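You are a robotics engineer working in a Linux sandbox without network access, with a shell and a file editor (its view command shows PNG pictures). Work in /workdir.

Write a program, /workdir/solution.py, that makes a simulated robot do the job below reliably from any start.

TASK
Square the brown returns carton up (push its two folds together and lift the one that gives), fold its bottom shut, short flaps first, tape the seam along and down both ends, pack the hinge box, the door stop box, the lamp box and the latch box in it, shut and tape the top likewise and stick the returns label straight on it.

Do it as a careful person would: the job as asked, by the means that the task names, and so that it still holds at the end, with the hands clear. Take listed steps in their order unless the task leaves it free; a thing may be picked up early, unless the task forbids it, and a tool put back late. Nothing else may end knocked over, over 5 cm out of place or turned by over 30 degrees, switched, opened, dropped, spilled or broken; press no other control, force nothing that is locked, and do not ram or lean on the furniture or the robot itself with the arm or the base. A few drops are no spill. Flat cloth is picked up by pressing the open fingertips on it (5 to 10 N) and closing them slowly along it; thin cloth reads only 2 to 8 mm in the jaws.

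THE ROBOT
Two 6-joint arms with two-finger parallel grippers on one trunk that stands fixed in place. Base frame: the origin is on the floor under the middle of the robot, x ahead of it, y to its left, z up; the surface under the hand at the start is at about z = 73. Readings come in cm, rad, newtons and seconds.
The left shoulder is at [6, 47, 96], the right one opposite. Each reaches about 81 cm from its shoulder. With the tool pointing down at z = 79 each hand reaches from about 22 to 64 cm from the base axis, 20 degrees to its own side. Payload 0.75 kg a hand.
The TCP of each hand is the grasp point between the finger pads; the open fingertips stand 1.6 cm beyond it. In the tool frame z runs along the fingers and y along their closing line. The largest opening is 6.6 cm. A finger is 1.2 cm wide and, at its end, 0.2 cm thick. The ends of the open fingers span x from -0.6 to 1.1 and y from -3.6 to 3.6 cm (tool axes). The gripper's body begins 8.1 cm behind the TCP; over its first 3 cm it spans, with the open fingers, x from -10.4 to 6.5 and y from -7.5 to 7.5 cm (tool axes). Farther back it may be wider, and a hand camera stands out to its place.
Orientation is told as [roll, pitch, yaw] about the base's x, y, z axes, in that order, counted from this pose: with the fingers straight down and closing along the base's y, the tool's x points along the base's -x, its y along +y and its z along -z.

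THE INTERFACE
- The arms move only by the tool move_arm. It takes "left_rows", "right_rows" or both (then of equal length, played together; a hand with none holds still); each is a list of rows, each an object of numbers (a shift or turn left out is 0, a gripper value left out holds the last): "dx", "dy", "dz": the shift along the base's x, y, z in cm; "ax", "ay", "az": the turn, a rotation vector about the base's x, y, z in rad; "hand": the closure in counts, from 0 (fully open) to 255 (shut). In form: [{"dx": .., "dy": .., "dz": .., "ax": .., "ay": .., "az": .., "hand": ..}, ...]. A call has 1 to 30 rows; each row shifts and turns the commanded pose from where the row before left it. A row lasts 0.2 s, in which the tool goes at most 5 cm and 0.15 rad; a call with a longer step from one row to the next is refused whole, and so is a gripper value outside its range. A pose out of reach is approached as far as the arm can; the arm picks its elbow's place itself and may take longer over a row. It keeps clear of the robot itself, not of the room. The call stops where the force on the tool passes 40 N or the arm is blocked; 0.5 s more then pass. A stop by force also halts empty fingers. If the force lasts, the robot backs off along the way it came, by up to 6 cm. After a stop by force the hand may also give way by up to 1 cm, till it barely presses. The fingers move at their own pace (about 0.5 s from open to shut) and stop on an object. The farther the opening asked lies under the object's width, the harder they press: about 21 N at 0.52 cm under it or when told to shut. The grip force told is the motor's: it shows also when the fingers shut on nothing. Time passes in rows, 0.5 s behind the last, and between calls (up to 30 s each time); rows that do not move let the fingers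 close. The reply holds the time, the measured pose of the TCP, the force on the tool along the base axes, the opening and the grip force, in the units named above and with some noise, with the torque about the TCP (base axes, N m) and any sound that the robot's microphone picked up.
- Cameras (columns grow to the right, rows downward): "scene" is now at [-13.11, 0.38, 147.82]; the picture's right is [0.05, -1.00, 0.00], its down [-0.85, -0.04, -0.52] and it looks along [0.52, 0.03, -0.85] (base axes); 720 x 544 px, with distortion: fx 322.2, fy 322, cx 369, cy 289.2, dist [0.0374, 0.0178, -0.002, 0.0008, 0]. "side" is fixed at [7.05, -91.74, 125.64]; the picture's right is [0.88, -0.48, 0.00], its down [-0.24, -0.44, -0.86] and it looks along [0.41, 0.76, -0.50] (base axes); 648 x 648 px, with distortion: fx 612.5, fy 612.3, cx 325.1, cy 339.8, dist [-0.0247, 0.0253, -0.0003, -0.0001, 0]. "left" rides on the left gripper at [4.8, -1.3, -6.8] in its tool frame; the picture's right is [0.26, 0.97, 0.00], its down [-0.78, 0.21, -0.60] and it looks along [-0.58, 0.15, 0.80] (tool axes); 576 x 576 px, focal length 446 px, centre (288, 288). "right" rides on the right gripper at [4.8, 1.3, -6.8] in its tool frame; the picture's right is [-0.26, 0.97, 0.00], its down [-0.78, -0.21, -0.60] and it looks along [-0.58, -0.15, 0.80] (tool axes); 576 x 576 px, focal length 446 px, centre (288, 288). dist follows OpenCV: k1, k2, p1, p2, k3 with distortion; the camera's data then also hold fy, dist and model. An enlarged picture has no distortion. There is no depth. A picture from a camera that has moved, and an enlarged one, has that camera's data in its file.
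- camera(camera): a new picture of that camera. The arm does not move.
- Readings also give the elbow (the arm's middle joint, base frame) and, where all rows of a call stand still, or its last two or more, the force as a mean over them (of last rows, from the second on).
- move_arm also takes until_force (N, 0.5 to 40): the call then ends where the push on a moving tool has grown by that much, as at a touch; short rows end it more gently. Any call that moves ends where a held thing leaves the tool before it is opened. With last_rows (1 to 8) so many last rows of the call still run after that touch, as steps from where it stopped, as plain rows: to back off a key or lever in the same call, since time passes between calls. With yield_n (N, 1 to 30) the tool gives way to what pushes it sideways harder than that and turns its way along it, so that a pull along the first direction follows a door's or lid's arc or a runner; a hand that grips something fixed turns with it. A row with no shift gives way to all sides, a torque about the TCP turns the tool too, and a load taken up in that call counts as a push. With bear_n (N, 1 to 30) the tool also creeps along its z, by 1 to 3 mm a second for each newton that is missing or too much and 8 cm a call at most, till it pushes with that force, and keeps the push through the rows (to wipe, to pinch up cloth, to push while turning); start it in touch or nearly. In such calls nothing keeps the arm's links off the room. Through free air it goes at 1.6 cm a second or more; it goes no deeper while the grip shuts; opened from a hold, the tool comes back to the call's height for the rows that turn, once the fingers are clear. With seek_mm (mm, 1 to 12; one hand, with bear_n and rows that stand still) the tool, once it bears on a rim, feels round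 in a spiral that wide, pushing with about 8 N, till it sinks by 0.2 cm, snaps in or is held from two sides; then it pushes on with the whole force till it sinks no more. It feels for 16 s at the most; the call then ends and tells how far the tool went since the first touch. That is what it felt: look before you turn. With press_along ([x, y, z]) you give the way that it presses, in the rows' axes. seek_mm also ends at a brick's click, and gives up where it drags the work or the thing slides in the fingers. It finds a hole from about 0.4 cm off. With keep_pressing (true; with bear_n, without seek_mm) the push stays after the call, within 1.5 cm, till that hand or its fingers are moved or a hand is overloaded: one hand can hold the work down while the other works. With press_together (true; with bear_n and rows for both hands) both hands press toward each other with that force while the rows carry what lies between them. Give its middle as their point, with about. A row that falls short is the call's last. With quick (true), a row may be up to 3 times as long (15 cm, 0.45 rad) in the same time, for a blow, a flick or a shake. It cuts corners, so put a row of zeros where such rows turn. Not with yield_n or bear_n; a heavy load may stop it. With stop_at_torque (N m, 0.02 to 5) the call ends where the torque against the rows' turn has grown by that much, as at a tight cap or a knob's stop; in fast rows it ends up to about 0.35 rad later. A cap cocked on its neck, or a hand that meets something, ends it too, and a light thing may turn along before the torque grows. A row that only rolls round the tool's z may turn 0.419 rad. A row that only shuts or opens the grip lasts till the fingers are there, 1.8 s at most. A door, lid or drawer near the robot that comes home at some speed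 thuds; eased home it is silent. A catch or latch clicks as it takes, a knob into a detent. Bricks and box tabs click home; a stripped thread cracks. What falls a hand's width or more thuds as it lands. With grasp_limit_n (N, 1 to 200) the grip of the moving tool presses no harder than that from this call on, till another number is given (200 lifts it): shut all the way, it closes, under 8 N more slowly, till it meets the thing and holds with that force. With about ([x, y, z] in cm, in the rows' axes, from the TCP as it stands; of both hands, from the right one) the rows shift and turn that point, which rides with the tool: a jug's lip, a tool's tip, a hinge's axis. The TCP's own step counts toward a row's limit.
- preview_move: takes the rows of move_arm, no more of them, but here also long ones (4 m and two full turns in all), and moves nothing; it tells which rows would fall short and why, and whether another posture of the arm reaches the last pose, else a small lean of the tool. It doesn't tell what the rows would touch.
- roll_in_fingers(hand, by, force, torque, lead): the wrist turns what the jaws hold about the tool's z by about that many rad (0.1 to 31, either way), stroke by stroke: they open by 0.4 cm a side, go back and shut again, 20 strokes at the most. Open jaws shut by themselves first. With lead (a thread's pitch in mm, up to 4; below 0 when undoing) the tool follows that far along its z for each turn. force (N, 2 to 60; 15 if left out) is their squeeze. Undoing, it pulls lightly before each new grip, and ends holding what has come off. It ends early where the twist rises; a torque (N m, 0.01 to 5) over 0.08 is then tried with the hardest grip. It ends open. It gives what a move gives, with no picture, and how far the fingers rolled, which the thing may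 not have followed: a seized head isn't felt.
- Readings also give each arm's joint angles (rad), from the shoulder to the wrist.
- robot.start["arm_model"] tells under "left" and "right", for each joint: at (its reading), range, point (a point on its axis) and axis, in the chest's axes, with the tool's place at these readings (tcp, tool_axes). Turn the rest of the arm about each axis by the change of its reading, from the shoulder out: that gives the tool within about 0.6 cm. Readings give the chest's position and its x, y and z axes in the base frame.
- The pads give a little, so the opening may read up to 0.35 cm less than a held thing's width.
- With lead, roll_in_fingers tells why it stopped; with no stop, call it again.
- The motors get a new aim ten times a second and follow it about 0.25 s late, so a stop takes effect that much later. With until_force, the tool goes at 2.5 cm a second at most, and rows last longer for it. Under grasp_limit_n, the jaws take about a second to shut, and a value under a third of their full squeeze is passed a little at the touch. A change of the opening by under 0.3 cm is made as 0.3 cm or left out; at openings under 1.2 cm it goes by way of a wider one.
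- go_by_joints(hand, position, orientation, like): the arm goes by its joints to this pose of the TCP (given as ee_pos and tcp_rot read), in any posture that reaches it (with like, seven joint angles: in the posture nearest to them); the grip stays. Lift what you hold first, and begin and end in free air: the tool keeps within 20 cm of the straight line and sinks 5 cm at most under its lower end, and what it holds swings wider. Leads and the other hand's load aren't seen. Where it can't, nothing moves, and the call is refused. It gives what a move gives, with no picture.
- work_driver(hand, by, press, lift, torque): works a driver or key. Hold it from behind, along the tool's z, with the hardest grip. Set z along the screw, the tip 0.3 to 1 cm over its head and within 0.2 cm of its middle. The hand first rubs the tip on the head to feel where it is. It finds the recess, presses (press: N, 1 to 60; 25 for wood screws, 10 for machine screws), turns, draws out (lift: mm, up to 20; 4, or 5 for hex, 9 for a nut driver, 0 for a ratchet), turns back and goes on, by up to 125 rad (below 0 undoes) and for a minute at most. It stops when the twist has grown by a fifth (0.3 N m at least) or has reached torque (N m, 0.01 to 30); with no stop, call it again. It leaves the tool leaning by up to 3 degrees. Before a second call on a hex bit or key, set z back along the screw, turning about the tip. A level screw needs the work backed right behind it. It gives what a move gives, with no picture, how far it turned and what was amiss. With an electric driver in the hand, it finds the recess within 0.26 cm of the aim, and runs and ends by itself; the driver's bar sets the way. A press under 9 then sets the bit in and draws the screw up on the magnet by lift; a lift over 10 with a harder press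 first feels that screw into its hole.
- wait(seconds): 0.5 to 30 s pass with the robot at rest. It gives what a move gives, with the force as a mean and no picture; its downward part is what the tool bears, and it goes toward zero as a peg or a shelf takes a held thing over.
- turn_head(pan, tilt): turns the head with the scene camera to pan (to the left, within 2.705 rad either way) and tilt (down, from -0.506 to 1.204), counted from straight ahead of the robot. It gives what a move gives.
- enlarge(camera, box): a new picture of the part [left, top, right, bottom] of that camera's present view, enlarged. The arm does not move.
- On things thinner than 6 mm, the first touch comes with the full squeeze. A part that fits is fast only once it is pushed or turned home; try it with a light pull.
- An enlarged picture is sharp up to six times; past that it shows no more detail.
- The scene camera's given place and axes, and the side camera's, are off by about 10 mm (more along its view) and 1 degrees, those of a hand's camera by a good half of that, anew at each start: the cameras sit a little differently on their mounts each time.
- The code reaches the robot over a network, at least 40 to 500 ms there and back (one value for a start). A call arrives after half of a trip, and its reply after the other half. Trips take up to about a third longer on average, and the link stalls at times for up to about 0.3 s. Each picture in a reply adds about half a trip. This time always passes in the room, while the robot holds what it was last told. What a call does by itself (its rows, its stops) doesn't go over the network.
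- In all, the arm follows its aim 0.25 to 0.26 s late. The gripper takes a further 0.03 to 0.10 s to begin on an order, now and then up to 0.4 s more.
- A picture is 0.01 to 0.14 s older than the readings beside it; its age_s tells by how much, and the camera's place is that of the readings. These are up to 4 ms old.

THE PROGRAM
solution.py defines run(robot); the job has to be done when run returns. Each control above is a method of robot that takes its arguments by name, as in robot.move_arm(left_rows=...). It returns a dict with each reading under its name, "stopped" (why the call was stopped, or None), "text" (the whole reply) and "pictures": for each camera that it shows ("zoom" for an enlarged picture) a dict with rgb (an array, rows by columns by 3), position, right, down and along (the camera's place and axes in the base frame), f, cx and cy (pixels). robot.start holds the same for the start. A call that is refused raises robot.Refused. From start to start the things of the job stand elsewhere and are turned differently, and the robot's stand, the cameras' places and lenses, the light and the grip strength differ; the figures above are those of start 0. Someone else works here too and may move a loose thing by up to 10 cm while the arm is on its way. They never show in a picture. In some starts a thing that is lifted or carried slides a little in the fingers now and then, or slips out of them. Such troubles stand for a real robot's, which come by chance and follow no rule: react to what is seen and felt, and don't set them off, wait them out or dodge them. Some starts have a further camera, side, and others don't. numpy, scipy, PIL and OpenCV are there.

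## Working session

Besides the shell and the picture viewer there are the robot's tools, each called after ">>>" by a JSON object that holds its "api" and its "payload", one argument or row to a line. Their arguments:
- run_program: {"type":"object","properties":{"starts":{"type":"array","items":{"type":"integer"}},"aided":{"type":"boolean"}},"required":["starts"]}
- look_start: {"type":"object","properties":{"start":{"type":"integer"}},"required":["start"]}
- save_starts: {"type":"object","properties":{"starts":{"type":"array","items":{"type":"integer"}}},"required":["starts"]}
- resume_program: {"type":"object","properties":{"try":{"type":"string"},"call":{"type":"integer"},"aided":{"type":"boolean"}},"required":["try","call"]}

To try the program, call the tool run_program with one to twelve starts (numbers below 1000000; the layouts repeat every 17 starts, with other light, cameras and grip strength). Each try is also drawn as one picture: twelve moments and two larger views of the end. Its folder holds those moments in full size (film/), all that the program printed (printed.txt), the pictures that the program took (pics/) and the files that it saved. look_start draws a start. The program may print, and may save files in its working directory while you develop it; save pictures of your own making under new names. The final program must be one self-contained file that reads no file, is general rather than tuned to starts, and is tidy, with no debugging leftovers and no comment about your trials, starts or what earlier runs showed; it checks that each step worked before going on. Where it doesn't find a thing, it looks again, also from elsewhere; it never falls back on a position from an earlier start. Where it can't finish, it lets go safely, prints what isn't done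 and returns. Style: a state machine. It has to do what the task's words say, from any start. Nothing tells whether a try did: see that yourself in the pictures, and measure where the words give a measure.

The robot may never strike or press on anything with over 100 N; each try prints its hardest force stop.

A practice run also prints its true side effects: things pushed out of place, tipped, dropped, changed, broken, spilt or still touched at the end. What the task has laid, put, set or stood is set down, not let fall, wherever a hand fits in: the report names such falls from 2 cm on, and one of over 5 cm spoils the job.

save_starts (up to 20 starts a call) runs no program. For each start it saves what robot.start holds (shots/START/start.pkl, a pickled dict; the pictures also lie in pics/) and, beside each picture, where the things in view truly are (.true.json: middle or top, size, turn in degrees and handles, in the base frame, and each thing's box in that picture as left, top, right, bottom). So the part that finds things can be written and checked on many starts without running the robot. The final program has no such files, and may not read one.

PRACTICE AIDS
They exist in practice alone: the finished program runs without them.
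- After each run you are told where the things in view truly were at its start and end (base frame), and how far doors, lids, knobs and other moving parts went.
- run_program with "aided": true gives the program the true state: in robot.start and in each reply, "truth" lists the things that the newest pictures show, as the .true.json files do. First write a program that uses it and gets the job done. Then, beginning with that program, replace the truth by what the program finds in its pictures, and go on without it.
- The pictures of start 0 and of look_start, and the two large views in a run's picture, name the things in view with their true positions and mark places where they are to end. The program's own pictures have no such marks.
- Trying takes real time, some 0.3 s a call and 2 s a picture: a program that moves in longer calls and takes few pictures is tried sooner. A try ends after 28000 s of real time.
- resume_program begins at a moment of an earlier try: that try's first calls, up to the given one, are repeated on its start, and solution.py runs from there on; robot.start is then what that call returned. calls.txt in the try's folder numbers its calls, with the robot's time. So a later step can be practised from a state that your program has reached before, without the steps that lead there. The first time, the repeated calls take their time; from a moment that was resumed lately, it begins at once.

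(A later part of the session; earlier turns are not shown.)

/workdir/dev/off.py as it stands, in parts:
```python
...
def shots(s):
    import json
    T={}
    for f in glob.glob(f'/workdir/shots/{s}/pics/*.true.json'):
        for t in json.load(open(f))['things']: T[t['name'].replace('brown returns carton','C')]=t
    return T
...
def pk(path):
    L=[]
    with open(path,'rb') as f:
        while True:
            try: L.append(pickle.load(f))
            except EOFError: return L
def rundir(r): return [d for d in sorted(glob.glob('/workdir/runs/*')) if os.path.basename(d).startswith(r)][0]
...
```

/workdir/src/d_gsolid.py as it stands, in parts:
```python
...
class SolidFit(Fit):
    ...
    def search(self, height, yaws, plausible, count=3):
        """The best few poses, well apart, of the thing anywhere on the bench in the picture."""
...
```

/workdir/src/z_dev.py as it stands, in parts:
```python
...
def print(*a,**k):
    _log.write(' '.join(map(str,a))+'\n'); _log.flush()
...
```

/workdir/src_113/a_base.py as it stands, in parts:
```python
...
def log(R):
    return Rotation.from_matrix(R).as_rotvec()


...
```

```bash
cd /workdir && cat dev/pics.py; cat dev/fp.py; grep -c refused runs/114_start*/log.txt | tr '\n' ' '; grep -h "refused" runs/114_start*/log.txt | sort | uniq -c | head; grep -h -B3 "held thing left" runs/*/log.txt | grep "^==\|held thing" | cut -c1-80 | tail -40
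```

```text
# pics.py cols width RUN:n,n,n ... -> v/a.png
import sys,pickle,glob,os
sys.path.insert(0,'/workdir'); from mont import mont
def pk(path):
    L=[]
    with open(path,'rb') as f:
        while True:
            try: L.append(pickle.load(f))
            except EOFError: return L
ims=[];lab=[]
for a in sys.argv[3:]:
    r,ns=a.split(':'); d=sorted(glob.glob(f'/workdir/runs/{r}'))[0]
    S=pk(d+'/shots.pkl'); F=sorted(glob.glob(d+'/pics/*.png'),key=lambda f:int(os.path.basename(f).split('_')[0]))[-len(S):]
    P={s['n']:f for f,s in zip(F,S)}
    for n in ns.split(','):
        if '-' in n: k=[m for m in P if int(n.split('-')[0])<=m<=int(n.split('-')[1])]
        else: k=[min(P,key=lambda m:abs(m-int(n)))]
        for m in k: ims.append(P[m]); lab.append(f'{r[-7:]} {m}')
mont(ims,'/workdir/v/a.png',int(sys.argv[1]),int(sys.argv[2]),lab)
# fp.py cols width RUN:n,n,a-b ... -> v/a.png   (pictures by their own numbers)
import sys,glob,os
sys.path.insert(0,'/workdir'); from mont import mont
ims=[];lab=[]
for a in sys.argv[3:]:
    r,ns=a.split(':'); d=sorted(glob.glob(f'/workdir/runs/{r}'))[0]
    P={int(os.path.basename(f).split('_')[0]):f for f in glob.glob(d+'/pics/*.png')}
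    for n in ns.split(','):
        k=sorted(m for m in P if int(n.split('-')[0])<=m<=int(n.split('-')[1])) if '-' in n else [min(P,key=lambda m:abs(m-int(n)))]
        for m in k: ims.append(P[m]); lab.append(f'{r[-7:]} {m}')
mont(ims,'/workdir/v/a.png',int(sys.argv[1]),int(sys.argv[2]),lab)
runs/114_start0/log.txt:0 runs/114_start11/log.txt:0 runs/114_start13/log.txt:0 runs/114_start15/log.txt:0 runs/114_start16/log.txt:0 runs/114_start2/log.txt:0 runs/114_start4/log.txt:0 runs/114_start5/log.txt:0 runs/114_start6/log.txt:0 runs/114_start7/log.txt:0 runs/114_start8/log.txt:0 runs/114_start9/log.txt:0    ! 621 1138.8 ['stopped in row 1 (right hand): the held thing left the tool; t
== crease_right_flap n=289 t=478.4
   ! 294 488.3 ['stopped in row 1 (right hand): the held thing left the tool; th
   ! 295 489.3 ['stopped in row 1 (right hand): the held thing left the tool; th
== crease_right_flap n=1193 t=2170.8
   ! 1198 2180.7 ['stopped in row 1 (right hand): the held thing left the tool; 
   ! 1199 2181.7 ['stopped in row 1 (right hand): the held thing left the tool; 
== crease_right_flap n=424 t=546.7
   ! 429 555.2 ['stopped in row 1 (right hand): the held thing left the tool; th
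== crease_right_flap n=920 t=1280.4
   ! 926 1289.8 ['stopped in row 1 (right hand): the held thing left the tool; t
   ! 927 1291.2 ['stopped in row 1 (right hand): the held thing left the tool; t
== crease_right_flap n=282 t=446.3
   ! 288 457.3 ['stopped in row 1 (right hand): the held thing left the tool; th
== crease_right_flap n=934 t=1612.5
   ! 940 1623.8 ['stopped in row 1 (right hand): the held thing left the tool; t
== crease_right_flap n=230 t=319.6
   ! 236 329.0 ['stopped in row 1 (right hand): the held thing left the tool; th
== crease_right_flap n=220 t=311.4
   ! 225 319.8 ['stopped in row 1 (right hand): the held thing left the tool; th
   ! 226 320.7 ['stopped in row 1 (right hand): the held thing left the tool; th
== crease_right_flap n=604 t=913.0
   ! 610 922.6 ['stopped in row 1 (right hand): the held thing left the tool; th
== crease_right_flap n=718 t=1079.4
   ! 724 1089.0 ['stopped in row 1 (right hand): the held thing left the tool; t
== crease_right_flap n=214 t=315.7
   ! 221 326.2 ['stopped in row 1 (right hand): the held thing left the tool; th
== fetch_gun n=377 t=564.8
   ! 386 577.8 ['stopped in row 12 (right hand): the held thing left the tool; t
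fetch_gun: a move ended early: stopped in row 12 (right hand): the held thing le
== fetch_gun n=414 t=617.5
   ! 424 634.5 ['stopped in row 8 (right hand): the held thing left the tool; th
fetch_gun: a move ended early: stopped in row 8 (right hand): the held thing lef
== crease_right_flap n=1097 t=1736.2
   ! 1104 1747.2 ['stopped in row 1 (right hand): the held thing left the tool; 
== crease_right_flap n=286 t=462.5
   ! 291 472.6 ['stopped in row 1 (right hand): the held thing left the tool; th
== fetch_gun n=190 t=354.1
   ! 200 371.2 ['stopped in row 4 (right hand): the held thing left the tool; th
TROUBLE a move ended early: stopped in row 4 (right hand): the held thing left t
```

```bash
cd /workdir && cat dev/cl.sh; for s in 38 45 39 42; do echo "## $s"; grep -n -i "left the tool\|thud" runs/113_start$s/calls.txt | cut -c1-200 | head -8; head -4 runs/113_start$s/printed.txt | cut -c1-150; done; sed -n 500,503p runs/113_start38/calls.txt | cut -c1-300
```

```text
#!/bin/bash
# cl.sh RUN from to : calls in short
awk -v a=$2 -v b=$3 '$1>=a&&$1<=b{print $1,$2,$4}' /workdir/runs/$1/calls.txt | awk '{if($3!=p){if(p!="")printf "%s%s:%s(%d) ",a,(a==b?"":"-"b),substr(p,1,2),t; a=$1;t=$2}; b=$1;p=$3} END{print a"-"b":"p}'
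## 38
open_up: the carton has not opened
open_up: the carton has not opened
open_up: the carton has not opened
return_gun: a move ended early: stopped in row 10 (right hand): the held thing left the tool; the commanded pose is now the measured one
## 45
fold_short_flaps: the right flap does not give
fold_short_flaps: the right flap does not give
return_gun: a move ended early: stopped in row 2 (right hand): the held thing left the tool; the commanded pose is now the measured one
fetch_gun: the right arm has no posture for [ 42. -85.  83.]
## 39
open_up: the carton has not opened
open_up: the carton has not opened
open_up: the carton has not opened
open_up: the carton has not opened
## 42
return_gun: the tape gun does not sit in the fingers as it should
recover: a move ended early: out of reach
tape_left_end: the tape has not caught on the wall
return_gun: a move ended early: out of reach
500 847.5 s enlarge
501 849.7 s turn_head
502 851.1 s wait
503 851.6 s camera
```

```bash
cd /workdir && dev/cl.sh 113_start38 440 530; echo; ls runs/113_start38/pics | awk -F_ '$1>440 && $1<530' | tr '\n' ' '; echo; dev/cl.sh 113_start45 900 1100 | cut -c1-1500; ls runs/113_start45/pics | grep png | awk -F_ '{print $1}' | sort -n | tail -1; wc -l runs/113_start45/calls.txt
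```

```text
440-441:mo(744) 442:en(748) 443:mo(752) 444:en(753) 445:mo(757) 446:en(757) 447:mo(761) 448:en(761) 449-457:mo(764) 458-460:go(788) 461-462:mo(798) 463-464:go(804) 465-468:en(806) 469:tu(813) 470:wa(814) 471:ca(815) 472-473:en(815) 474:tu(819) 475:wa(821) 476:ca(821) 477-478:en(822) 479:tu(825) 480:wa(826) 481:ca(827) 482:en(828) 483:tu(830) 484:wa(831) 485:ca(832) 486:en(832) 487-488:ca(833) 489:tu(836) 490:wa(837) 491:ca(838) 492:en(838) 493:ca(839) 494:en(840) 495:ca(840) 496-500:en(841) 501:tu(849) 502:wa(851) 503:ca(851) 504-505:en(852) 506:tu(856) 507:wa(857) 508:ca(858) 509-510:en(858) 511:tu(862) 512:wa(863) 513:ca(863) 514:en(864) 515:tu(866) 516:wa(868) 517:ca(868) 518:en(869) 519:tu(871) 520:wa(872) 521:ca(873) 522:en(873) 523:tu(876) 524:wa(877) 525:ca(877) 526:en(878) 527:tu(880) 528:wa(882) 529:ca(882) 530-530:enlarge

445_zoom.json 445_zoom.png 446_zoom.json 446_zoom.png 450_zoom.json 450_zoom.png 459_zoom.json 459_zoom.png 460_zoom.json 460_zoom.png 463_zoom.json 463_zoom.png 470_zoom.json 470_zoom.png 472_zoom.json 472_zoom.png 477_zoom.json 477_zoom.png 479_zoom.json 479_zoom.png 480_zoom.json 480_zoom.png 488_zoom.json 488_zoom.png 489_zoom.json 489_zoom.png 493_zoom.json 493_zoom.png 496_zoom.json 496_zoom.png 498_zoom.json 498_zoom.png 500_zoom.json 500_zoom.png 518_zoom.json 518_zoom.png 519_zoom.json 519_zoom.png 520_zoom.json 520_zoom.png 521_zoom.json 521_zoom.png 524_scene.json 524_scene.png 525_zoom.json 525_zoom.png 526_zoom.json 526_zoom.png 529_scene.json 529_scene.png 
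900-901:en(1337) 902:mo(1339) 903-909:en(1339) 910:mo(1343) 911-917:en(1343) 918:mo(1348) 919-925:en(1348) 926:mo(1352) 927-933:en(1352) 934:mo(1356) 935-941:en(1357) 942:mo(1361) 943-949:en(1361) 950:mo(1365) 951-957:en(1365) 958-958:move_arm
1021
958 runs/113_start45/calls.txt
```

```bash
cd /workdir && python3 - <<'E'
import glob,re
for d in sorted(glob.glob('runs/104*')+glob.glob('runs/099*')):
    st='';out=[]
    for l in open(d+'/log.txt'):
        if l.startswith('== '):
            st=l.split()[1]
            if st=='tape_right_end': out.append([])
        m=re.search(r'held \(([^)]*)\)\(([^)]*)\)',l)
        if m and out: out[-1].append((st,m[1],m[2]))
    for o in out:
        if not o: continue
        r=[x for x in o if x[0]=='return_gun']; t=[x for x in o if x[0]=='tape_left_end']
        print(d[5:],'first',o[0][1:], 'lastL',t[-1][1:] if t else '', 'ret',r[0][1:] if r else '')
E
```

```text
099_start0 first ('4.6 0.0 -0.3', '-0.3 4.6 0.1') lastL ('4.5 -0.3 -0.3', '-0.3 2.7 -1.2') ret ('4.4 -0.1 -0.8', '-1.6 5.2 -0.1')
099_start0 first ('4.5 0.0 -0.5', '-0.0 4.0 0.5') lastL ('4.3 -0.3 -0.4', '-0.5 3.1 -1.9') ret ('4.3 -0.1 -1.0', '-1.5 4.2 -0.8')
099_start0 first ('4.5 -0.0 -0.7', '-0.1 2.9 -0.1') lastL  ret 
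099_start0 first ('4.4 0.0 -0.6', '-0.0 3.2 0.2') lastL ('4.2 -0.2 -0.5', '-0.4 2.2 -1.5') ret 
099_start1 first ('5.0 0.1 -0.5', '-0.3 -10.4 0.3') lastL ('4.7 0.2 -0.4', '0.2 -11.0 -1.1') ret ('4.5 0.3 -0.3', '-0.3 -9.6 -0.1')
099_start1 first ('5.2 0.0 -0.4', '0.0 -11.6 0.4') lastL ('5.0 0.3 -0.4', '0.2 -11.9 -0.4') ret ('4.7 0.3 -0.3', '-0.3 -8.1 0.2')
099_start14 first ('4.8 0.0 -0.5', '0.4 4.6 -0.1') lastL ('4.5 0.2 -0.4', '1.0 3.6 -1.1') ret ('4.4 0.2 -0.6', '-0.1 3.8 -1.1')
099_start15 first ('4.9 0.3 -0.2', '0.5 -12.1 0.7') lastL  ret 
099_start15 first ('4.7 0.3 -0.2', '0.3 -12.2 0.6') lastL  ret 
099_start15 first ('4.9 0.5 -0.3', '0.3 -12.1 0.8') lastL ('4.6 0.3 -0.1', '-0.0 -12.5 -1.3') ret ('3.9 0.3 -0.1', '-1.2 -12.5 0.1')
099_start15 first ('4.7 0.2 -0.2', '0.3 -12.2 0.1') lastL ('4.7 0.4 -0.1', '0.5 -12.3 -0.4') ret ('4.4 0.4 0.0', '-1.4 -12.5 -0.0')
099_start2 first ('4.7 0.1 -0.5', '0.1 -11.9 0.0') lastL  ret 
099_start2 first ('4.8 0.0 -0.5', '0.2 -13.3 0.3') lastL ('4.9 -0.2 -0.4', '0.3 -14.5 -1.0') ret ('4.7 0.0 -0.7', '-0.6 -12.1 0.0')
099_start3 first ('4.4 -0.0 -0.6', '-0.3 1.9 -0.1') lastL  ret 
099_start3 first ('4.5 0.1 -0.6', '-0.0 0.2 -0.0') lastL  ret 
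099_start3 first ('4.6 0.1 -0.8', '0.3 4.1 -0.3') lastL  ret 
099_start3 first ('4.5 0.1 -0.6', '0.2 -0.2 -0.2') lastL ('4.4 0.1 -0.6', '0.6 -0.7 -1.4') ret ('4.4 0.2 -0.5', '-0.2 3.8 0.5')
099_start6 first ('4.8 -0.0 -0.6', '-0.1 -0.3 0.0') lastL  ret 
099_start6 first ('4.9 0.0 -0.5', '-0.2 -6.6 0.7') lastL ('4.4 0.4 -0.5', '0.6 -11.8 -0.1') ret 
099_start6 first ('5.1 0.1 -0.4', '-0.2 -10.8 0.6') lastL  ret 
099_start6 first ('5.0 0.1 -0.4', '-0.2 -12.5 0.3') lastL ('5.0 0.1 -0.3', '0.1 -12.4 -0.7') ret ('4.6 0.3 -0.3', '0.0 -8.2 0.1')
099_start6 first ('4.6 0.0 -0.4', '-0.3 -4.3 0.4') lastL ('4.6 0.2 -0.2', '0.3 -4.5 -0.4') ret ('4.3 0.3 -0.3', '-0.6 -3.6 0.6')
099_start8 first ('4.7 0.0 -1.0', '-0.3 2.3 0.3') lastL ('4.7 0.1 -0.9', '0.2 1.1 -0.5') ret ('4.6 0.2 -1.0', '-0.6 1.3 -0.2')
099_start8 first ('4.2 0.1 -0.8', '-0.2 3.2 0.1') lastL ('4.1 0.1 -0.8', '0.2 2.5 -0.7') ret 
104_start12 first ('4.5 0.0 -0.7', '-0.1 2.9 0.0') lastL  ret 
104_start12 first ('4.7 0.1 -0.4', '-0.1 -5.9 0.4') lastL ('4.4 0.0 -0.3', '0.2 -6.0 -0.6') ret 
104_start12 first ('4.5 0.0 -0.8', '0.1 3.1 0.4') lastL ('4.4 0.0 -0.7', '0.3 1.9 -0.3') ret 
104_start12 first ('4.5 -0.0 -0.5', '-0.1 3.9 0.2') lastL ('4.3 -0.0 -0.4', '0.3 2.9 -0.2') ret ('4.4 0.1 -0.8', '-0.8 3.7 -0.7')
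104_start12 first ('4.4 0.0 -0.1', '0.1 7.1 0.3') lastL ('4.3 -0.0 -0.0', '0.2 6.7 -0.6') ret ('4.4 0.0 -0.4', '-1.0 6.9 -0.7')
104_start17 first ('4.6 0.0 -0.3', '-0.0 -13.2 0.7') lastL ('4.6 -0.1 -0.2', '-0.3 -13.4 -0.3') ret ('4.4 0.1 -0.7', '-1.1 -7.8 0.8')
104_start17 first ('4.3 0.0 -0.6', '-0.3 3.8 0.5') lastL ('4.2 -0.0 -0.4', '-0.6 3.3 -0.2') ret ('4.5 0.1 -1.1', '-1.4 1.9 0.9')
104_start19 first ('4.5 0.0 -0.3', '0.1 4.4 -0.1') lastL ('4.5 0.0 -0.2', '0.0 3.2 -1.5') ret ('4.5 0.1 -0.6', '-0.5 4.5 -0.6')
104_start19 first ('4.5 0.0 -0.5', '0.3 3.5 -0.2') lastL ('4.5 -0.0 -0.4', '0.2 2.6 -1.2') ret ('4.5 0.0 -0.7', '-0.4 3.6 -0.7')
104_start20 first ('4.4 -0.0 -0.7', '-0.5 4.0 0.3') lastL  ret 
104_start20 first ('4.4 -0.0 -0.6', '-0.4 4.2 0.6') lastL  ret 
104_start20 first ('4.4 -0.0 -0.7', '-0.1 3.9 0.2') lastL ('4.3 0.2 -0.6', '-0.1 3.2 -0.5') ret ('4.3 0.3 -0.6', '-0.6 3.3 -0.5')
104_start20 first ('4.5 0.0 -0.6', '-0.2 4.2 0.8') lastL  ret 
104_start20 first ('4.5 -0.0 -0.6', '-0.2 4.3 0.6') lastL  ret 
104_start20 first ('4.5 -0.0 -0.7', '-0.3 3.7 0.5') lastL ('4.3 0.1 -0.8', '-0.5 3.5 -1.6') ret ('4.4 0.2 -0.7', '-0.7 3.1 -0.4')
104_start20 first ('4.5 -0.0 -0.7', '-0.1 4.0 0.8') lastL ('4.4 0.1 -0.7', '-0.0 3.5 -0.5') ret ('4.4 0.2 -0.6', '-0.5 3.2 -0.5')
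104_start20 first ('4.6 -0.0 -0.7', '-0.0 3.6 0.5') lastL ('4.4 0.1 -0.8', '-0.0 3.7 -0.6') ret ('4.4 0.2 -0.6', '-0.5 2.8 -0.5')
104_start20 first ('4.4 -0.0 -0.7', '-0.2 4.2 0.4') lastL ('4.3 0.1 -0.7', '0.5 3.0 -0.4') ret ('4.4 0.2 -0.6', '-0.4 3.1 -0.9')
104_start21 first ('4.6 0.0 -1.1', '-0.6 3.0 0.2') lastL ('4.5 0.4 -1.1', '0.0 2.3 -0.1') ret ('4.5 0.3 -0.4', '-0.4 1.4 -0.3')
104_start21 first ('4.5 -0.0 -1.1', '-0.5 2.8 -0.1') lastL ('4.4 0.2 -1.1', '0.2 2.4 -0.6') ret ('4.3 0.3 -0.5', '-0.2 1.5 -0.1')
104_start22 first ('4.8 -0.0 -0.7', '0.2 2.7 -0.4') lastL  ret 
104_start22 first ('4.7 -0.0 -0.6', '-0.1 4.0 0.2') lastL  ret 
104_start22 first ('5.0 -0.0 -0.8', '0.0 3.1 -0.1') lastL ('4.7 0.1 -0.5', '0.6 -0.1 -0.7') ret ('4.8 0.2 -0.8', '-0.1 2.5 -0.1')
104_start22 first ('4.7 -0.0 -0.7', '0.1 3.3 -0.3') lastL ('4.6 0.1 -0.6', '0.5 1.9 -0.7') ret ('4.5 0.2 -0.7', '-0.4 2.8 -0.8')
104_start24 first ('4.3 -0.0 -0.4', '-0.1 6.0 -0.0') lastL ('4.4 0.2 -0.3', '0.7 4.1 -0.7') ret ('4.0 0.2 0.2', '-0.1 8.6 0.7')
104_start24 first ('4.5 -0.0 -0.8', '0.2 2.7 -0.2') lastL  ret 
104_start24 first ('4.4 -0.0 -0.7', '-0.3 3.8 0.1') lastL ('4.6 0.1 -0.7', '0.5 1.0 -1.3') ret ('4.4 0.2 -0.6', '-0.7 3.4 0.3')
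104_start27 first ('4.6 0.0 -0.9', '0.4 2.8 0.0') lastL ('4.5 -0.1 -0.9', '0.7 2.0 -1.1') ret ('4.3 0.1 -0.8', '-0.0 1.9 -0.5')
104_start27 first ('4.4 -0.0 -0.9', '0.5 2.5 -0.4') lastL ('4.3 -0.0 -0.8', '0.6 1.6 -0.7') ret ('4.2 0.1 -0.9', '-0.1 1.8 -0.7')
104_start28 first ('4.8 0.1 -0.7', '-0.2 -9.0 0.1') lastL ('4.7 0.1 -0.4', '0.1 -10.4 -0.3') ret ('4.7 0.2 -0.6', '-0.5 -7.4 0.7')
104_start28 first ('4.7 0.1 -0.6', '0.0 -6.6 0.2') lastL ('4.5 0.1 -0.4', '0.4 -8.0 -0.5') ret ('4.6 0.2 -0.6', '-0.7 -3.4 0.8')
104_start28 first ('4.7 -0.0 -0.7', '0.1 -10.4 -0.0') lastL ('4.7 0.0 -0.6', '0.5 -13.2 -2.3') ret 
104_start30 first ('4.6 0.0 -0.6', '-0.1 3.6 0.3') lastL ('4.6 0.1 -0.5', '0.2 0.6 -1.1') ret ('4.5 0.2 -0.7', '-0.7 3.0 0.7')
104_start30 first ('4.6 0.0 -0.4', '0.3 4.4 0.3') lastL ('4.3 -0.0 -0.5', '0.2 4.1 -0.7') ret ('4.1 0.1 -0.6', '-0.4 3.9 0.1')
104_start30 first ('4.6 -0.0 -0.8', '0.0 2.5 0.3') lastL  ret 
104_start30 first ('4.8 0.0 -0.6', '-0.1 3.6 0.2') lastL ('4.7 0.1 -0.5', '0.2 1.7 -1.0') ret ('4.6 0.2 -0.7', '-0.6 3.2 0.5')
104_start30 first ('4.6 0.0 -0.5', '-0.1 4.7 1.2') lastL ('4.7 0.1 -0.4', '-0.2 2.8 -1.7') ret ('4.6 0.1 -0.6', '-0.6 3.9 0.4')
104_start30 first ('4.8 0.0 -0.4', '-0.1 4.5 -0.2') lastL ('4.7 0.0 -0.4', '-0.1 3.7 -1.3') ret ('4.6 0.1 -0.5', '-0.5 4.2 -0.3')
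104_start33 first ('4.8 0.1 -0.6', '0.7 3.5 -0.1') lastL  ret 
104_start33 first ('4.7 0.0 -0.8', '0.4 2.9 -0.2') lastL  ret 
```

```bash
cd /workdir && python3 dev/fp.py 4 400 113_start38:488,489,493,496,498,500,518,519 && echo ok
```

```text
ok
```

View /workdir/v/a.png

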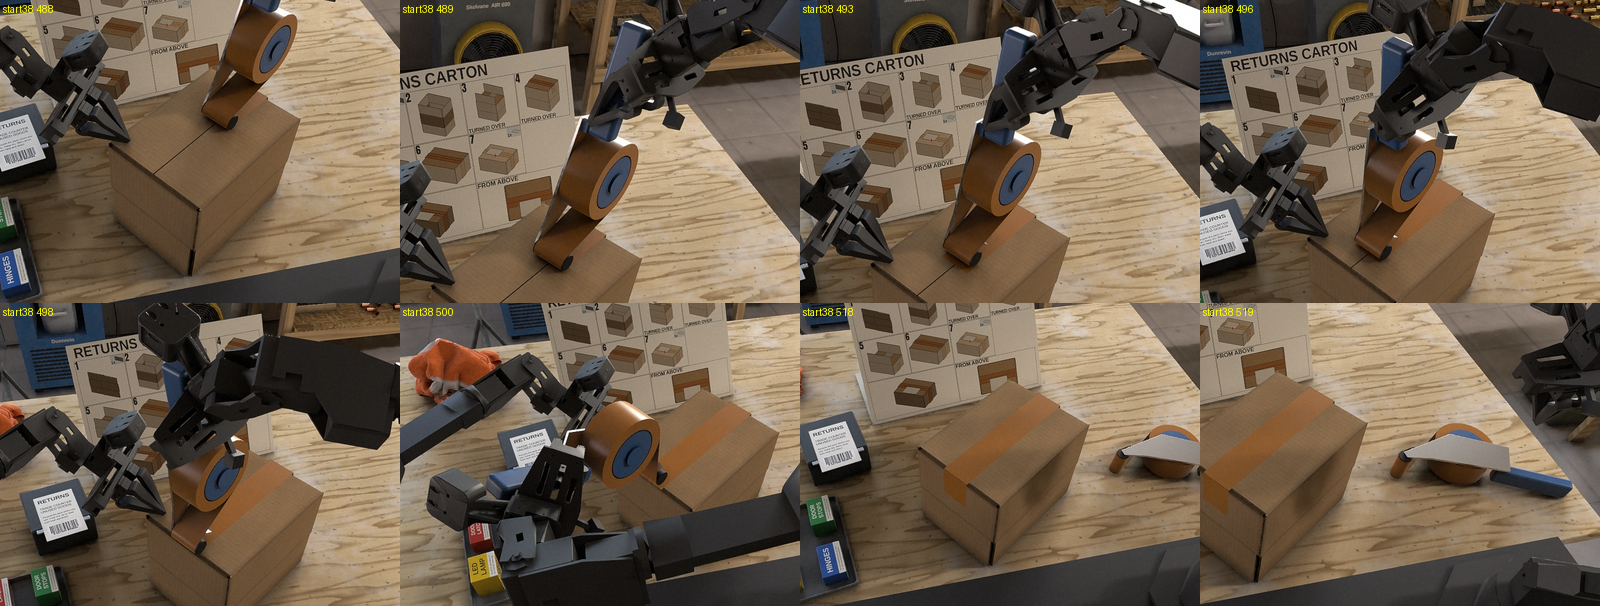

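```bash
cd /workdir && cat src/d_gsolid.py; sed -n 1,75p src/d_fit.py
```

```text
class Prism(NamedTuple):
    """A convex part of a thing: its colour, its outline from above (anticlockwise), and its lower and upper end."""
    colour: str
    rim: np.ndarray
    low: float
    high: float

    def planes(self):
        sides = np.roll(self.rim, -1, 0) - self.rim
        normals = np.vstack([unit(np.c_[sides[:, 1], -sides[:, 0], 0 * sides[:, 0]]), Z, -Z])
        return normals, np.r_[(normals[:-2, :2] * self.rim).sum(1), self.high, -self.low]

    def distances(self, eye, rays):
        """How far each ray goes till it meets the part."""
        normals, offsets = self.planes()
        slope = rays @ normals.T + 1e-9
        reach = (offsets - normals @ eye) / slope
        enter, leave = np.where(slope < 0, reach, -np.inf).max(-1), np.where(slope > 0, reach, np.inf).min(-1)
        return np.where(enter < leave, enter, np.inf)

    def lines(self, eye):
        """The starts and ends of both rims' pieces, and of the upright edges of its outline as the eye sees it."""
        normals, offsets = self.planes()
        facing = (normals @ eye > offsets)[:-2]
        low, high = (np.c_[self.rim, np.full(len(self.rim), z)] for z in (self.low, self.high))
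        upright = facing != np.roll(facing, 1)
        lower = facing & (self.high - self.low > 0.5)
        return (np.vstack([high, low[lower], low[upright]]),
                np.vstack([np.roll(high, -1, 0), np.roll(low, -1, 0)[lower], high[upright]]))


def slab(colour, xs, ys, zs):
    return Prism(colour, np.mean([xs, ys], 1) + CORNERS * np.ptp([xs, ys], axis=1) / 2, *zs)


def cuboid(colour, size, ahead=0.0, foot=0.0):
    return slab(colour, (ahead - size[0] / 2, ahead + size[0] / 2), (-size[1] / 2, size[1] / 2), (foot, foot + size[2]))


def drum(colour, middle, radius, zs):
    return Prism(colour, middle[:2] + radius * heading(np.arange(0, 360, 15 if radius > 2 else 30))[:, :2], *zs)


def appearance(parts, eye, spacing):
    """What an eye sees of a thing, in the thing's frame: dashes along its edges, and evenly spread spots by colour."""
    starts, ends = (np.vstack(points) for points in zip(*(part.lines(eye) for part in parts)))
    counts = np.ceil(norm(ends - starts) / spacing).astype(int)
    steps = np.repeat((ends - starts) / counts[:, None], counts, 0)
    points = np.repeat(starts, counts, 0) + np.concatenate([np.arange(n) + 0.5 for n in counts])[:, None] * steps
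    seen = np.min([part.distances(eye, unit(points - eye)) for part in parts], 0) > norm(points - eye) - 0.3
    screen = Pose(eye, axes(points.mean(0) - eye, Y))
    local, depth = screen.local(points), norm(points.mean(0) - eye)
    flat = local[:, :2] * depth / local[:, 2:]
    grid = np.meshgrid(*(np.arange(low + spacing / 2, high, spacing) for low, high in zip(flat.min(0), flat.max(0))), depth)
    rays = unit(np.stack(grid, -1).reshape(-1, 3) @ screen.R.T)
    distances = np.array([part.distances(eye, rays) for part in parts])
    met = np.isfinite(distances.min(0))
    colours = np.array([part.colour for part in parts])[distances.argmin(0)[met]]
    spots = eye + rays[met] * distances.min(0)[met, None]
    return points[seen], steps[seen], {colour: spots[colours == colour] for colour in sorted(set(colours))}


class Solid(NamedTuple):
    """A rigid thing's parts, the colours that may lie on it or before it, and how finely it is sampled."""
    parts: list
    tolerated: tuple
    spacing: float

    @property
    def corners(self):
        return np.array([(*point, z) for part in self.parts for point in part.rim for z in (part.low, part.high)])


def box_solid(name, size):
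    """A box; one that is not tipped over has a white band along one side of its top."""
    band = slab("white", (-size[0] / 2, size[0] / 2), (-size[1] / 2, -0.22 * size[1]), (size[2], size[2] + 0.02))
    parts = [cuboid(BOX_COLOURS[name], size)] + [band] * (size == BOXES[name])
    return Solid(parts, ("grey", "shadow", *BOX_COLOURS.values()), 0.5)


GUN_SOLID = Solid([drum("orange", ROLL, ROLL_RADIUS, (-2.4, 2.4)), drum("blue", ROLL, 3.65, (2.4, 2.45)),
                   drum("grey", ROLLER, ROLLER_RADIUS, (2.4, 2.6)), drum("orange", ROLLER, ROLLER_RADIUS, (-2.4, 2.4)),
                   slab("blue", (-5.7, 7.1), (-0.8, 0.8), (-1.7, 1.55))], ("white", "sheen", "dim"), 0.7)
OVER = Pose(np.zeros(3), turn(X, 180))
GUN_PLATE = Prism("grey", np.array([(6.2, -5.2), (16.2, -5), (24, 2.6), (23, 3.7), (6.2, 0.6)]), 2.6, 2.9)
GUN_OVER_SOLID = Solid([GUN_PLATE, drum("orange", OVER.at(ROLL), ROLL_RADIUS, (-2.4, 2.4)),
                        drum("blue", OVER.at(ROLL), 3.65, (2.4, 2.45)),
                        drum("orange", OVER.at(ROLLER), ROLLER_RADIUS, (-2.4, 2.4)),
                        slab("blue", (-5.7, 7.1), (-0.8, 0.8), (-1.55, 1.7))], ("sheen", "dim"), 0.7)
LABEL_SOLID = Solid([cuboid("white", (*LABEL, 0.05), 0, -0.05)], ("grey",), 0.6)
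FEEDER_SOLID = Solid(LABEL_SOLID.parts + [cuboid("dark", FEEDER, LABEL_AHEAD, -0.05 - FEEDER[2])], ("grey", "blue"), 0.7)
TRAY_SOLID = Solid([cuboid("grey", TRAY)], tuple(BOX_COLOURS.values()), 1.0)
FLAT_SOLID = Solid([cuboid("brown", (LONG + WIDE, WALL[0] + 2 * FLAP, 2 * CARD))], (), 1.3)
HEAP_SOLID = Solid([cuboid("brown", (LONG, WIDE, 14))], ("orange", "white"), 1.5)


class SolidFit(Fit):
    def __init__(self, sight, solid, rng):
        (self.parts, tolerated, self.spacing), self.votes = solid, {}
        shades = {part.colour: sight.shades[part.colour] for part in self.parts}
        super().__init__(sight, sum(shades.values()) > 0.5, sight.hidden, rng)
        for colour, shade in shades.items():
            sure = ~sight.hidden * np.clip(1 - sum(sight.shades[c] for c in tolerated if c not in shades), shade, 1)
            self.votes[colour] = {sigma: blur(np.dstack([(2 * shade - 1) * sure, sure]), sigma) for sigma in SIGMAS}

    def looks(self, pose, spacing):
        return appearance(self.parts, pose.local(self.view.pose.p), spacing)

    def cover(self, spots, places, turns, spacing, sigma):
        into = np.swapaxes(turns, -1, -2)
        return sum(sample(self.votes[colour][sigma], self.view.pixels(places[:, None] + points @ into)).sum(1)
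                   for colour, points in spots.items()).T * spacing ** 2

    def tally(self, looks, places, turns, sigma):
        (points, steps, spots), into = looks, np.swapaxes(turns, -1, -2)
        return Tally(*self.cover(spots, places, turns, self.spacing, sigma),
                     *self.support(places[:, None] + points @ into, steps @ into, 1, sigma),
                     sum(map(len, spots.values())) * self.spacing ** 2)

    def search(self, height, yaws, plausible, count=3):
        """The best few poses, well apart, of the thing anywhere on the bench in the picture."""
        spacing, rated = 2 * self.spacing, []
        places = np.moveaxis(np.mgrid[20:75:spacing, -85:75:spacing, height:height + 1], 0, -1).reshape(-1, 3)
        places = places[self.view.shows(self.view.pixels(places)) & plausible(places)]
        for yaw in yaws if len(places) else ():
            spots = self.looks(Pose(places.mean(0), turn(Z, yaw)), spacing)[2]
            votes = self.cover(spots, places, turn(Z, yaw), spacing, COARSE)[0]
            rated += [(votes[i], places[i], yaw) for i in np.argsort(-votes)[:8]]
        poses = []
        for _, place, yaw in sorted(rated, key=lambda r: -r[0]):
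            if all(norm(place - p) > 3 or abs(wrap(yaw - a)) > 35 for p, a in poses):
                poses.append((place, yaw))
        return [Pose(place, turn(Z, yaw)) for place, yaw in poses[:count]]

    def refine(self, guess, doubts, pivot=np.zeros(3)):
        """The pose that fits best, shifted along and turned about the guess's axes, and its tally."""
        def poses(x):
            turns = guess.R @ exp(np.radians(x[:, 3:]))
            return guess.at(pivot + x[:, :3]) - turns @ pivot, turns

        best, doubts = np.zeros(6), np.array(doubts, float)
        for sigma, spread in zip(SIGMAS, (doubts, [0.4] * 3 + [2] * 3, [0.12] * 3 + [0.6] * 3)):
            pose = Pose(*(a[0] for a in poses(best[None])))
            looks = self.looks(pose, self.spacing)
            best = self.climb(lambda x, sigma: self.tally(looks, *poses(x), sigma).worth - 2 * unlikeliness(x, doubts),
                              best, np.minimum(doubts, spread), [sigma] * 7, 100)
        return Pose(*(a[0] for a in poses(best[None]))), self.tally(looks, *poses(best[None]), FINE)


# ---------------------------------------------------------------- fitting shapes to pictures

SIGMAS = COARSE, MEDIUM, FINE = 3, 1.3, 0.3
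LEDGE = np.c_[(12, 0) + CORNERS * (6, 62), [83.3] * 4]


def widen(mask, by):
    return cv2.dilate(np.uint8(mask), np.ones((2 * by + 1,) * 2, np.uint8)) > 0


def ramp(value, low, high):
    return np.clip((value - low) / (high - low), 0, 1)


class Sight:
    """A picture's colours, counted from those of the bench, and where the robot is in the way."""

    def __init__(self, view, tint, card, balls, carton=None):
        small = cv2.resize(view.rgb, None, fx=0.5, fy=0.5, interpolation=cv2.INTER_AREA)
        self.view = view = View(small, view.pose, view.f / 2, (view.centre - 0.5) / 2)
        red, warm, light = cv2.split(hues(blur(small, 0.8)) - tint)
        blue, lime = ramp(-warm, 0.33, 0.43), ramp(warm - 2 * red, 0.35, 0.6)
        grey = np.maximum(ramp(-warm, 0.1, 0.18) * ramp(-red, -0.1, 0) * (1 - blue), ramp(-light, 1.5, 1.8))
        self.shades = {
            "blue": blue, "green": lime * (red < -0.12), "yellow": lime * (red > -0.12), "grey": grey,
            "red": ramp(red - warm, 0.3, 0.55), "shadow": ramp(-light, 0.7, 1),
            "white": grey * ramp(light, -0.15, 0.15), "dark": grey * ramp(-light, 0, 0.2),
            "orange": ramp(red + 0.11 * np.minimum(light, -0.3), card + 0.02, card + 0.07) * (light > -1.4) * (warm > 0),
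            "brown": ramp(red + 0.05 * np.clip(light + 0.4, 0, 0.5) - min(card, 0.125), -0.06, -0.02),
            "dim": ramp(-light, 1.25, 1.4), "sheen": ramp(red - warm / 3, 0.05, 0.08) * ramp(light, -0.2, -0.1)}
        self.vivid = sum(self.shades[colour] for colour in BOX_COLOURS.values()) > 0.5
        self.hues, self.dim = np.dstack([red, warm, light]), light < -2.2
        screen = np.zeros(small.shape[:2], np.uint8)
        for centre, radius in zip(*balls):
            depth = view.pose.local(centre)[2]
            if depth > 5:
                cv2.circle(screen, view.pixels(centre).astype(int), int(view.f * (1.2 * radius + 1) / depth), 1, -1)
        if view.pose.local(LEDGE)[:, 2].min() > 5:
            cv2.fillConvexPoly(screen, view.pixels(LEDGE).astype(np.int32), 1)
        metal = (red < -0.065) | (warm < -0.1) | (red < 0.04) & (light < -0.9)
        self.hidden = widen((screen > 0) & metal & ~self.vivid, 2)
        if carton is not None and view.pose.local(outline(carton.blocks()))[:, 2].min() > 3:
            cv2.fillConvexPoly(screen, cv2.convexHull(view.pixels(outline(carton.blocks())).astype(np.int32)), 2)
            self.hidden |= (screen == 2) & (self.shades["orange"] < 0.5) & ~self.vivid & ~metal

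    def edges(self, where):
        """How clear an edge each pixel lies on, as a vector at twice the angle of its normal."""
        logs = np.log(blur(self.view.rgb, 0.6) + 12)
        channels = np.stack([logs.mean(-1), 2.5 * blur(logs[..., 0] - logs[..., 1], 0.7)], -1)
        dy, dx = np.gradient(channels, axis=(0, 1))
        a, b, energy = (blur(v.sum(-1), 0.6) for v in (dx * dx - dy * dy, 2 * dx * dy, dx * dx + dy * dy))
        return np.stack([a, b], -1) * (blur(widen(where, 3), 1) / (2.5 * blur(energy, 2.5) + 0.03 ** 2))[..., None]


class Tally(NamedTuple):
    """For each shape: its colours' votes, its area in view, its cm of edge found and in view, its whole area."""
    votes: np.ndarray
    area: np.ndarray
    found: np.ndarray
    length: np.ndarray
    whole: float = 0.0

    @property
    def worth(self):
        return 0.4 * self.votes + self.found - 0.2 * self.length

    @property
    def quality(self):
        """From about 0 for a shape that is not there to 1 for one whose colours and edges all show."""
        return float(min(self.votes[0] / (self.area[0] + 3), 1.3 * self.found[0] / (self.length[0] + 3)))


class Fit:
```

```bash
cd /workdir && python3 dev/pics.py 4 400 114_start8:171 114_start9:194 114_start2:206 114_start4:119 114_start11:120 114_start5:215 114_start0:164 114_start7:150 114_start16:170 114_start9:209 114_start7:165 114_start4:123 && echo ok
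```

```text
ok
```

View /workdir/v/a.png

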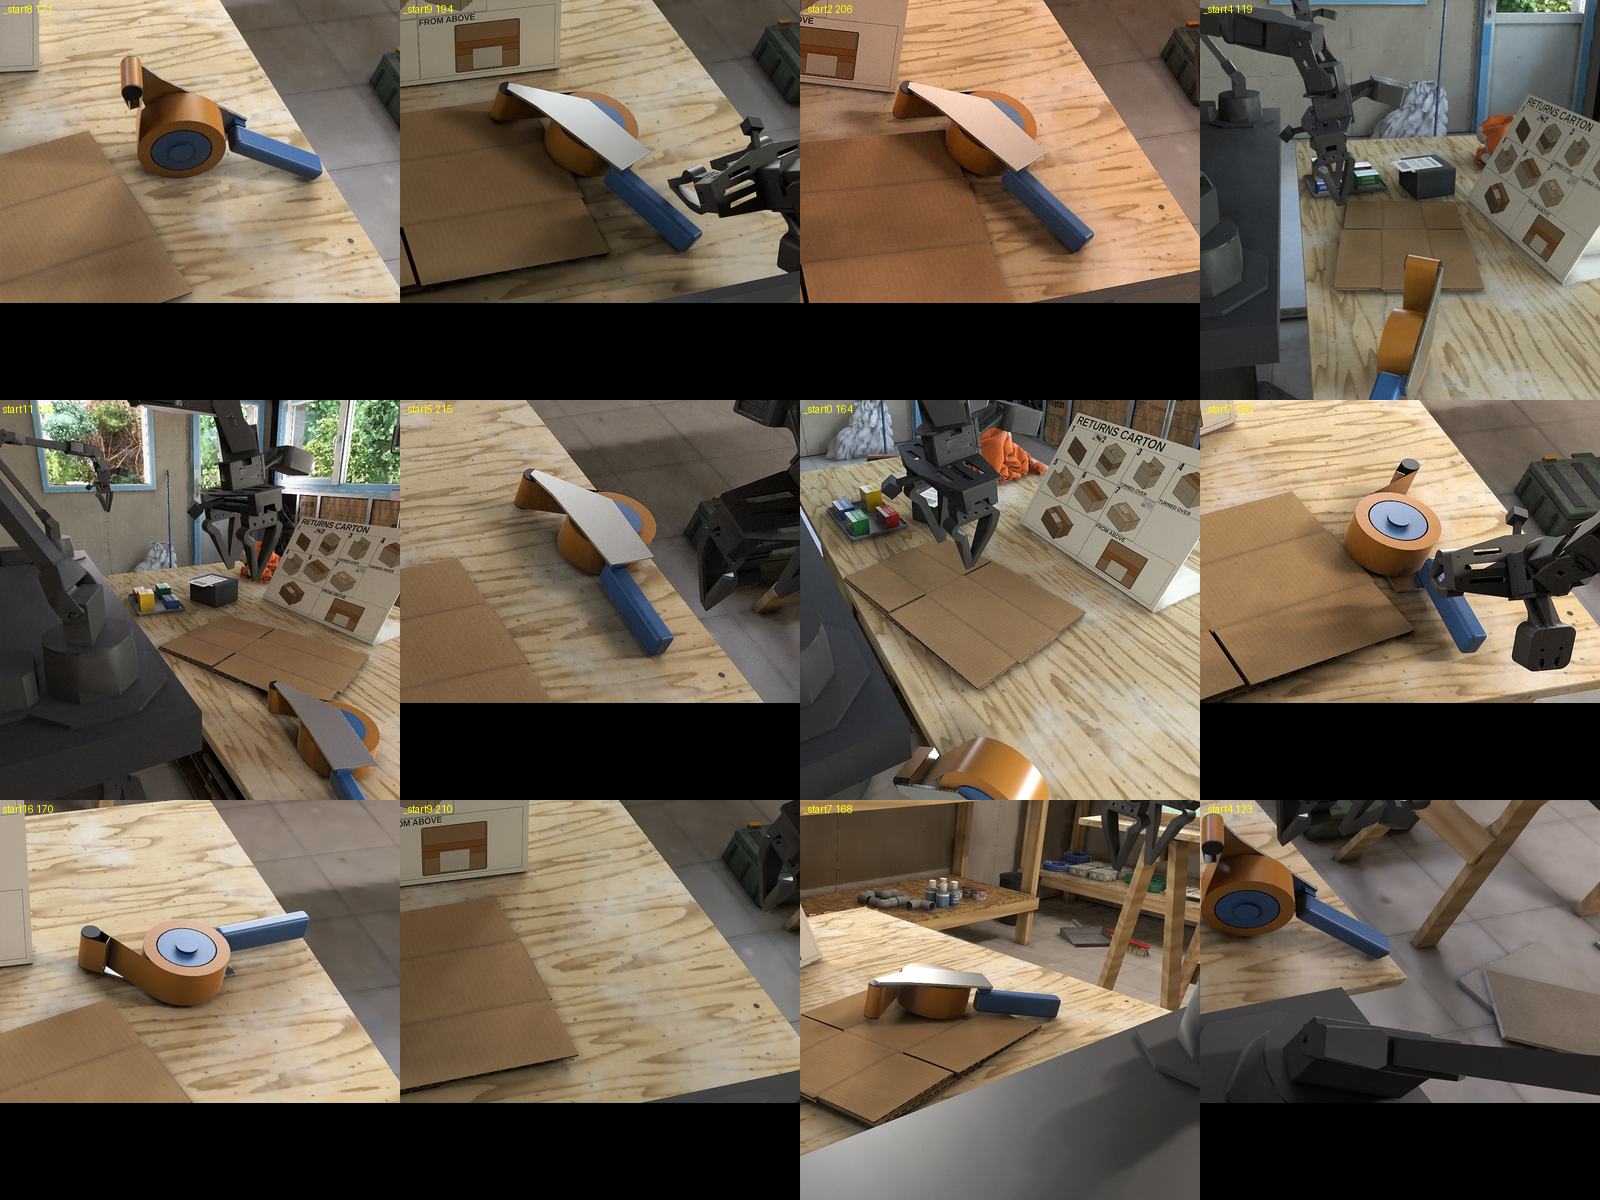

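```bash
cd /workdir && cat > dev/h2.py <<'E'
__name__='x'; exec(open('/workdir/dev/w4.py').read())
np.set_printoptions(precision=2,suppress=True,linewidth=200)
for r,n in (('114_start8',171),('114_start4',123),('114_start0',228),('114_start9',194),('114_start2',206),('114_start5',215),('114_start11',124),('114_start7',165)):
    S=pk(rundir(r)+'/shots.pkl')
    for s in S:
        t=[t for t in s['truth'] or [] if 'gun' in t['name']]
        if s['n']>=n and t: print(r,s['n'],{k:v for k,v in t[0].items() if k not in('name','box')}); break
E
python3 dev/h2.py; dev/cl.sh 114_start9 192 212; ls runs/114_start9/film; sed -n 195,210p runs/114_start9/calls.txt | tr '\n' ';'; grep -n "PARK\b" src/a_base.py src/c_views.py | head -3; grep -n "FURNITURE" src/a_base.py; grep -n "^def tool" -A6 src/a_base.py
```

```text
114_start8 171 {'centre': [47.0, -43.0, 77.9], 'size': [30.7, 12.5, 5.8], 'yaw': 74.0, 'tilt': 90, 'foot_top_z': [66.6, 89.3], 'handles': [[44.5, -52.0, 76.2]]}
114_start4 123 {'centre': [33.6, -65.1, 77.9], 'size': [30.7, 12.5, 5.8], 'yaw': 61.0, 'tilt': 90, 'foot_top_z': [66.6, 89.3], 'handles': [[29.0, -73.3, 76.2]]}
114_start0 228 {'centre': [25.2, -72.3, 77.0], 'size': [30.7, 12.5, 5.8], 'yaw': 120.0, 'tilt': 90, 'foot_top_z': [68.9, 85.0], 'handles': [[29.7, -80.2, 74.1]]}
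114_start9 194 {'centre': [42.4, -46.3, 75.8], 'size': [30.7, 12.5, 5.8], 'yaw': 24.0, 'tilt': 174, 'foot_top_z': [71.3, 80.3], 'handles': [[33.2, -48.5, 75.2]]}
114_start2 206 {'centre': [42.4, -43.9, 75.8], 'size': [30.7, 12.5, 5.8], 'yaw': 24.0, 'tilt': 175, 'foot_top_z': [71.5, 80.1], 'handles': [[33.2, -46.2, 75.2]]}
114_start5 215 {'centre': [56.3, -67.2, 75.7], 'size': [30.7, 12.5, 5.8], 'yaw': 1.0, 'tilt': 175, 'foot_top_z': [71.6, 79.9], 'handles': [[47.0, -65.6, 75.1]]}
114_start11 124 {'centre': [35.2, -68.4, 75.7], 'size': [30.7, 12.5, 5.8], 'yaw': 72.0, 'tilt': 175, 'foot_top_z': [71.5, 79.9], 'handles': [[30.7, -76.7, 75.0]]}
114_start7 168 {'centre': [48.4, -49.0, 76.6], 'size': [30.7, 12.5, 5.8], 'yaw': 60.0, 'tilt': 173, 'foot_top_z': [71.8, 81.3], 'handles': [[42.2, -56.2, 75.5]]}
192-195:en(275) 196:mo(281) 197-199:go(283) 200-207:mo(289) 208-209:go(321) 210-212:enlarge
00_0s.png
01_66s.png
02_199s.png
03_252s.png
04_367s.png
05_427s.png
06_471s.png
07_511s.png
08_531s.png
09_544s.png
10_568s.png
11_583s.png
195 279.7 s enlarge;196 281.1 s move_arm;197 283.5 s go_by_joints;198 285.2 s go_by_joints;199 286.9 s go_by_joints;200 289.1 s move_arm;201 290.4 s move_arm;202 297.2 s move_arm;203 304.0 s move_arm;204 310.7 s move_arm;205 316.9 s move_arm;206 318.8 s move_arm;207 320.4 s move_arm;208 321.9 s go_by_joints;209 323.5 s go_by_joints;210 323.7 s enlarge;src/c_views.py:6:PARK = {LEFT: Pose(np.array([27, 50, 101.0]), tool(0, 10)), RIGHT: Pose(np.array([27, -54, 101.0]), tool(0, 10))}
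src/c_views.py:158:            arms.travel(hand, PARK[hand], UNSEEN)
249:FURNITURE = [block((60, 0, BENCH - 10), (120, 240, 20)), block((-3, 0, 73.3), (40, 124, 20))]
76:def tool(az, tilt, roll=0):
77-    """Tool axes: pointing toward az, tilt off straight down; at roll 0 the jaws close level."""
78-    return axes(sin(tilt) * heading(az) - cos(tilt) * Z, heading(az + 90)) @ turn(Z, roll)
79-
80-
81-class Pose(NamedTuple):
82-    p: np.ndarray
```

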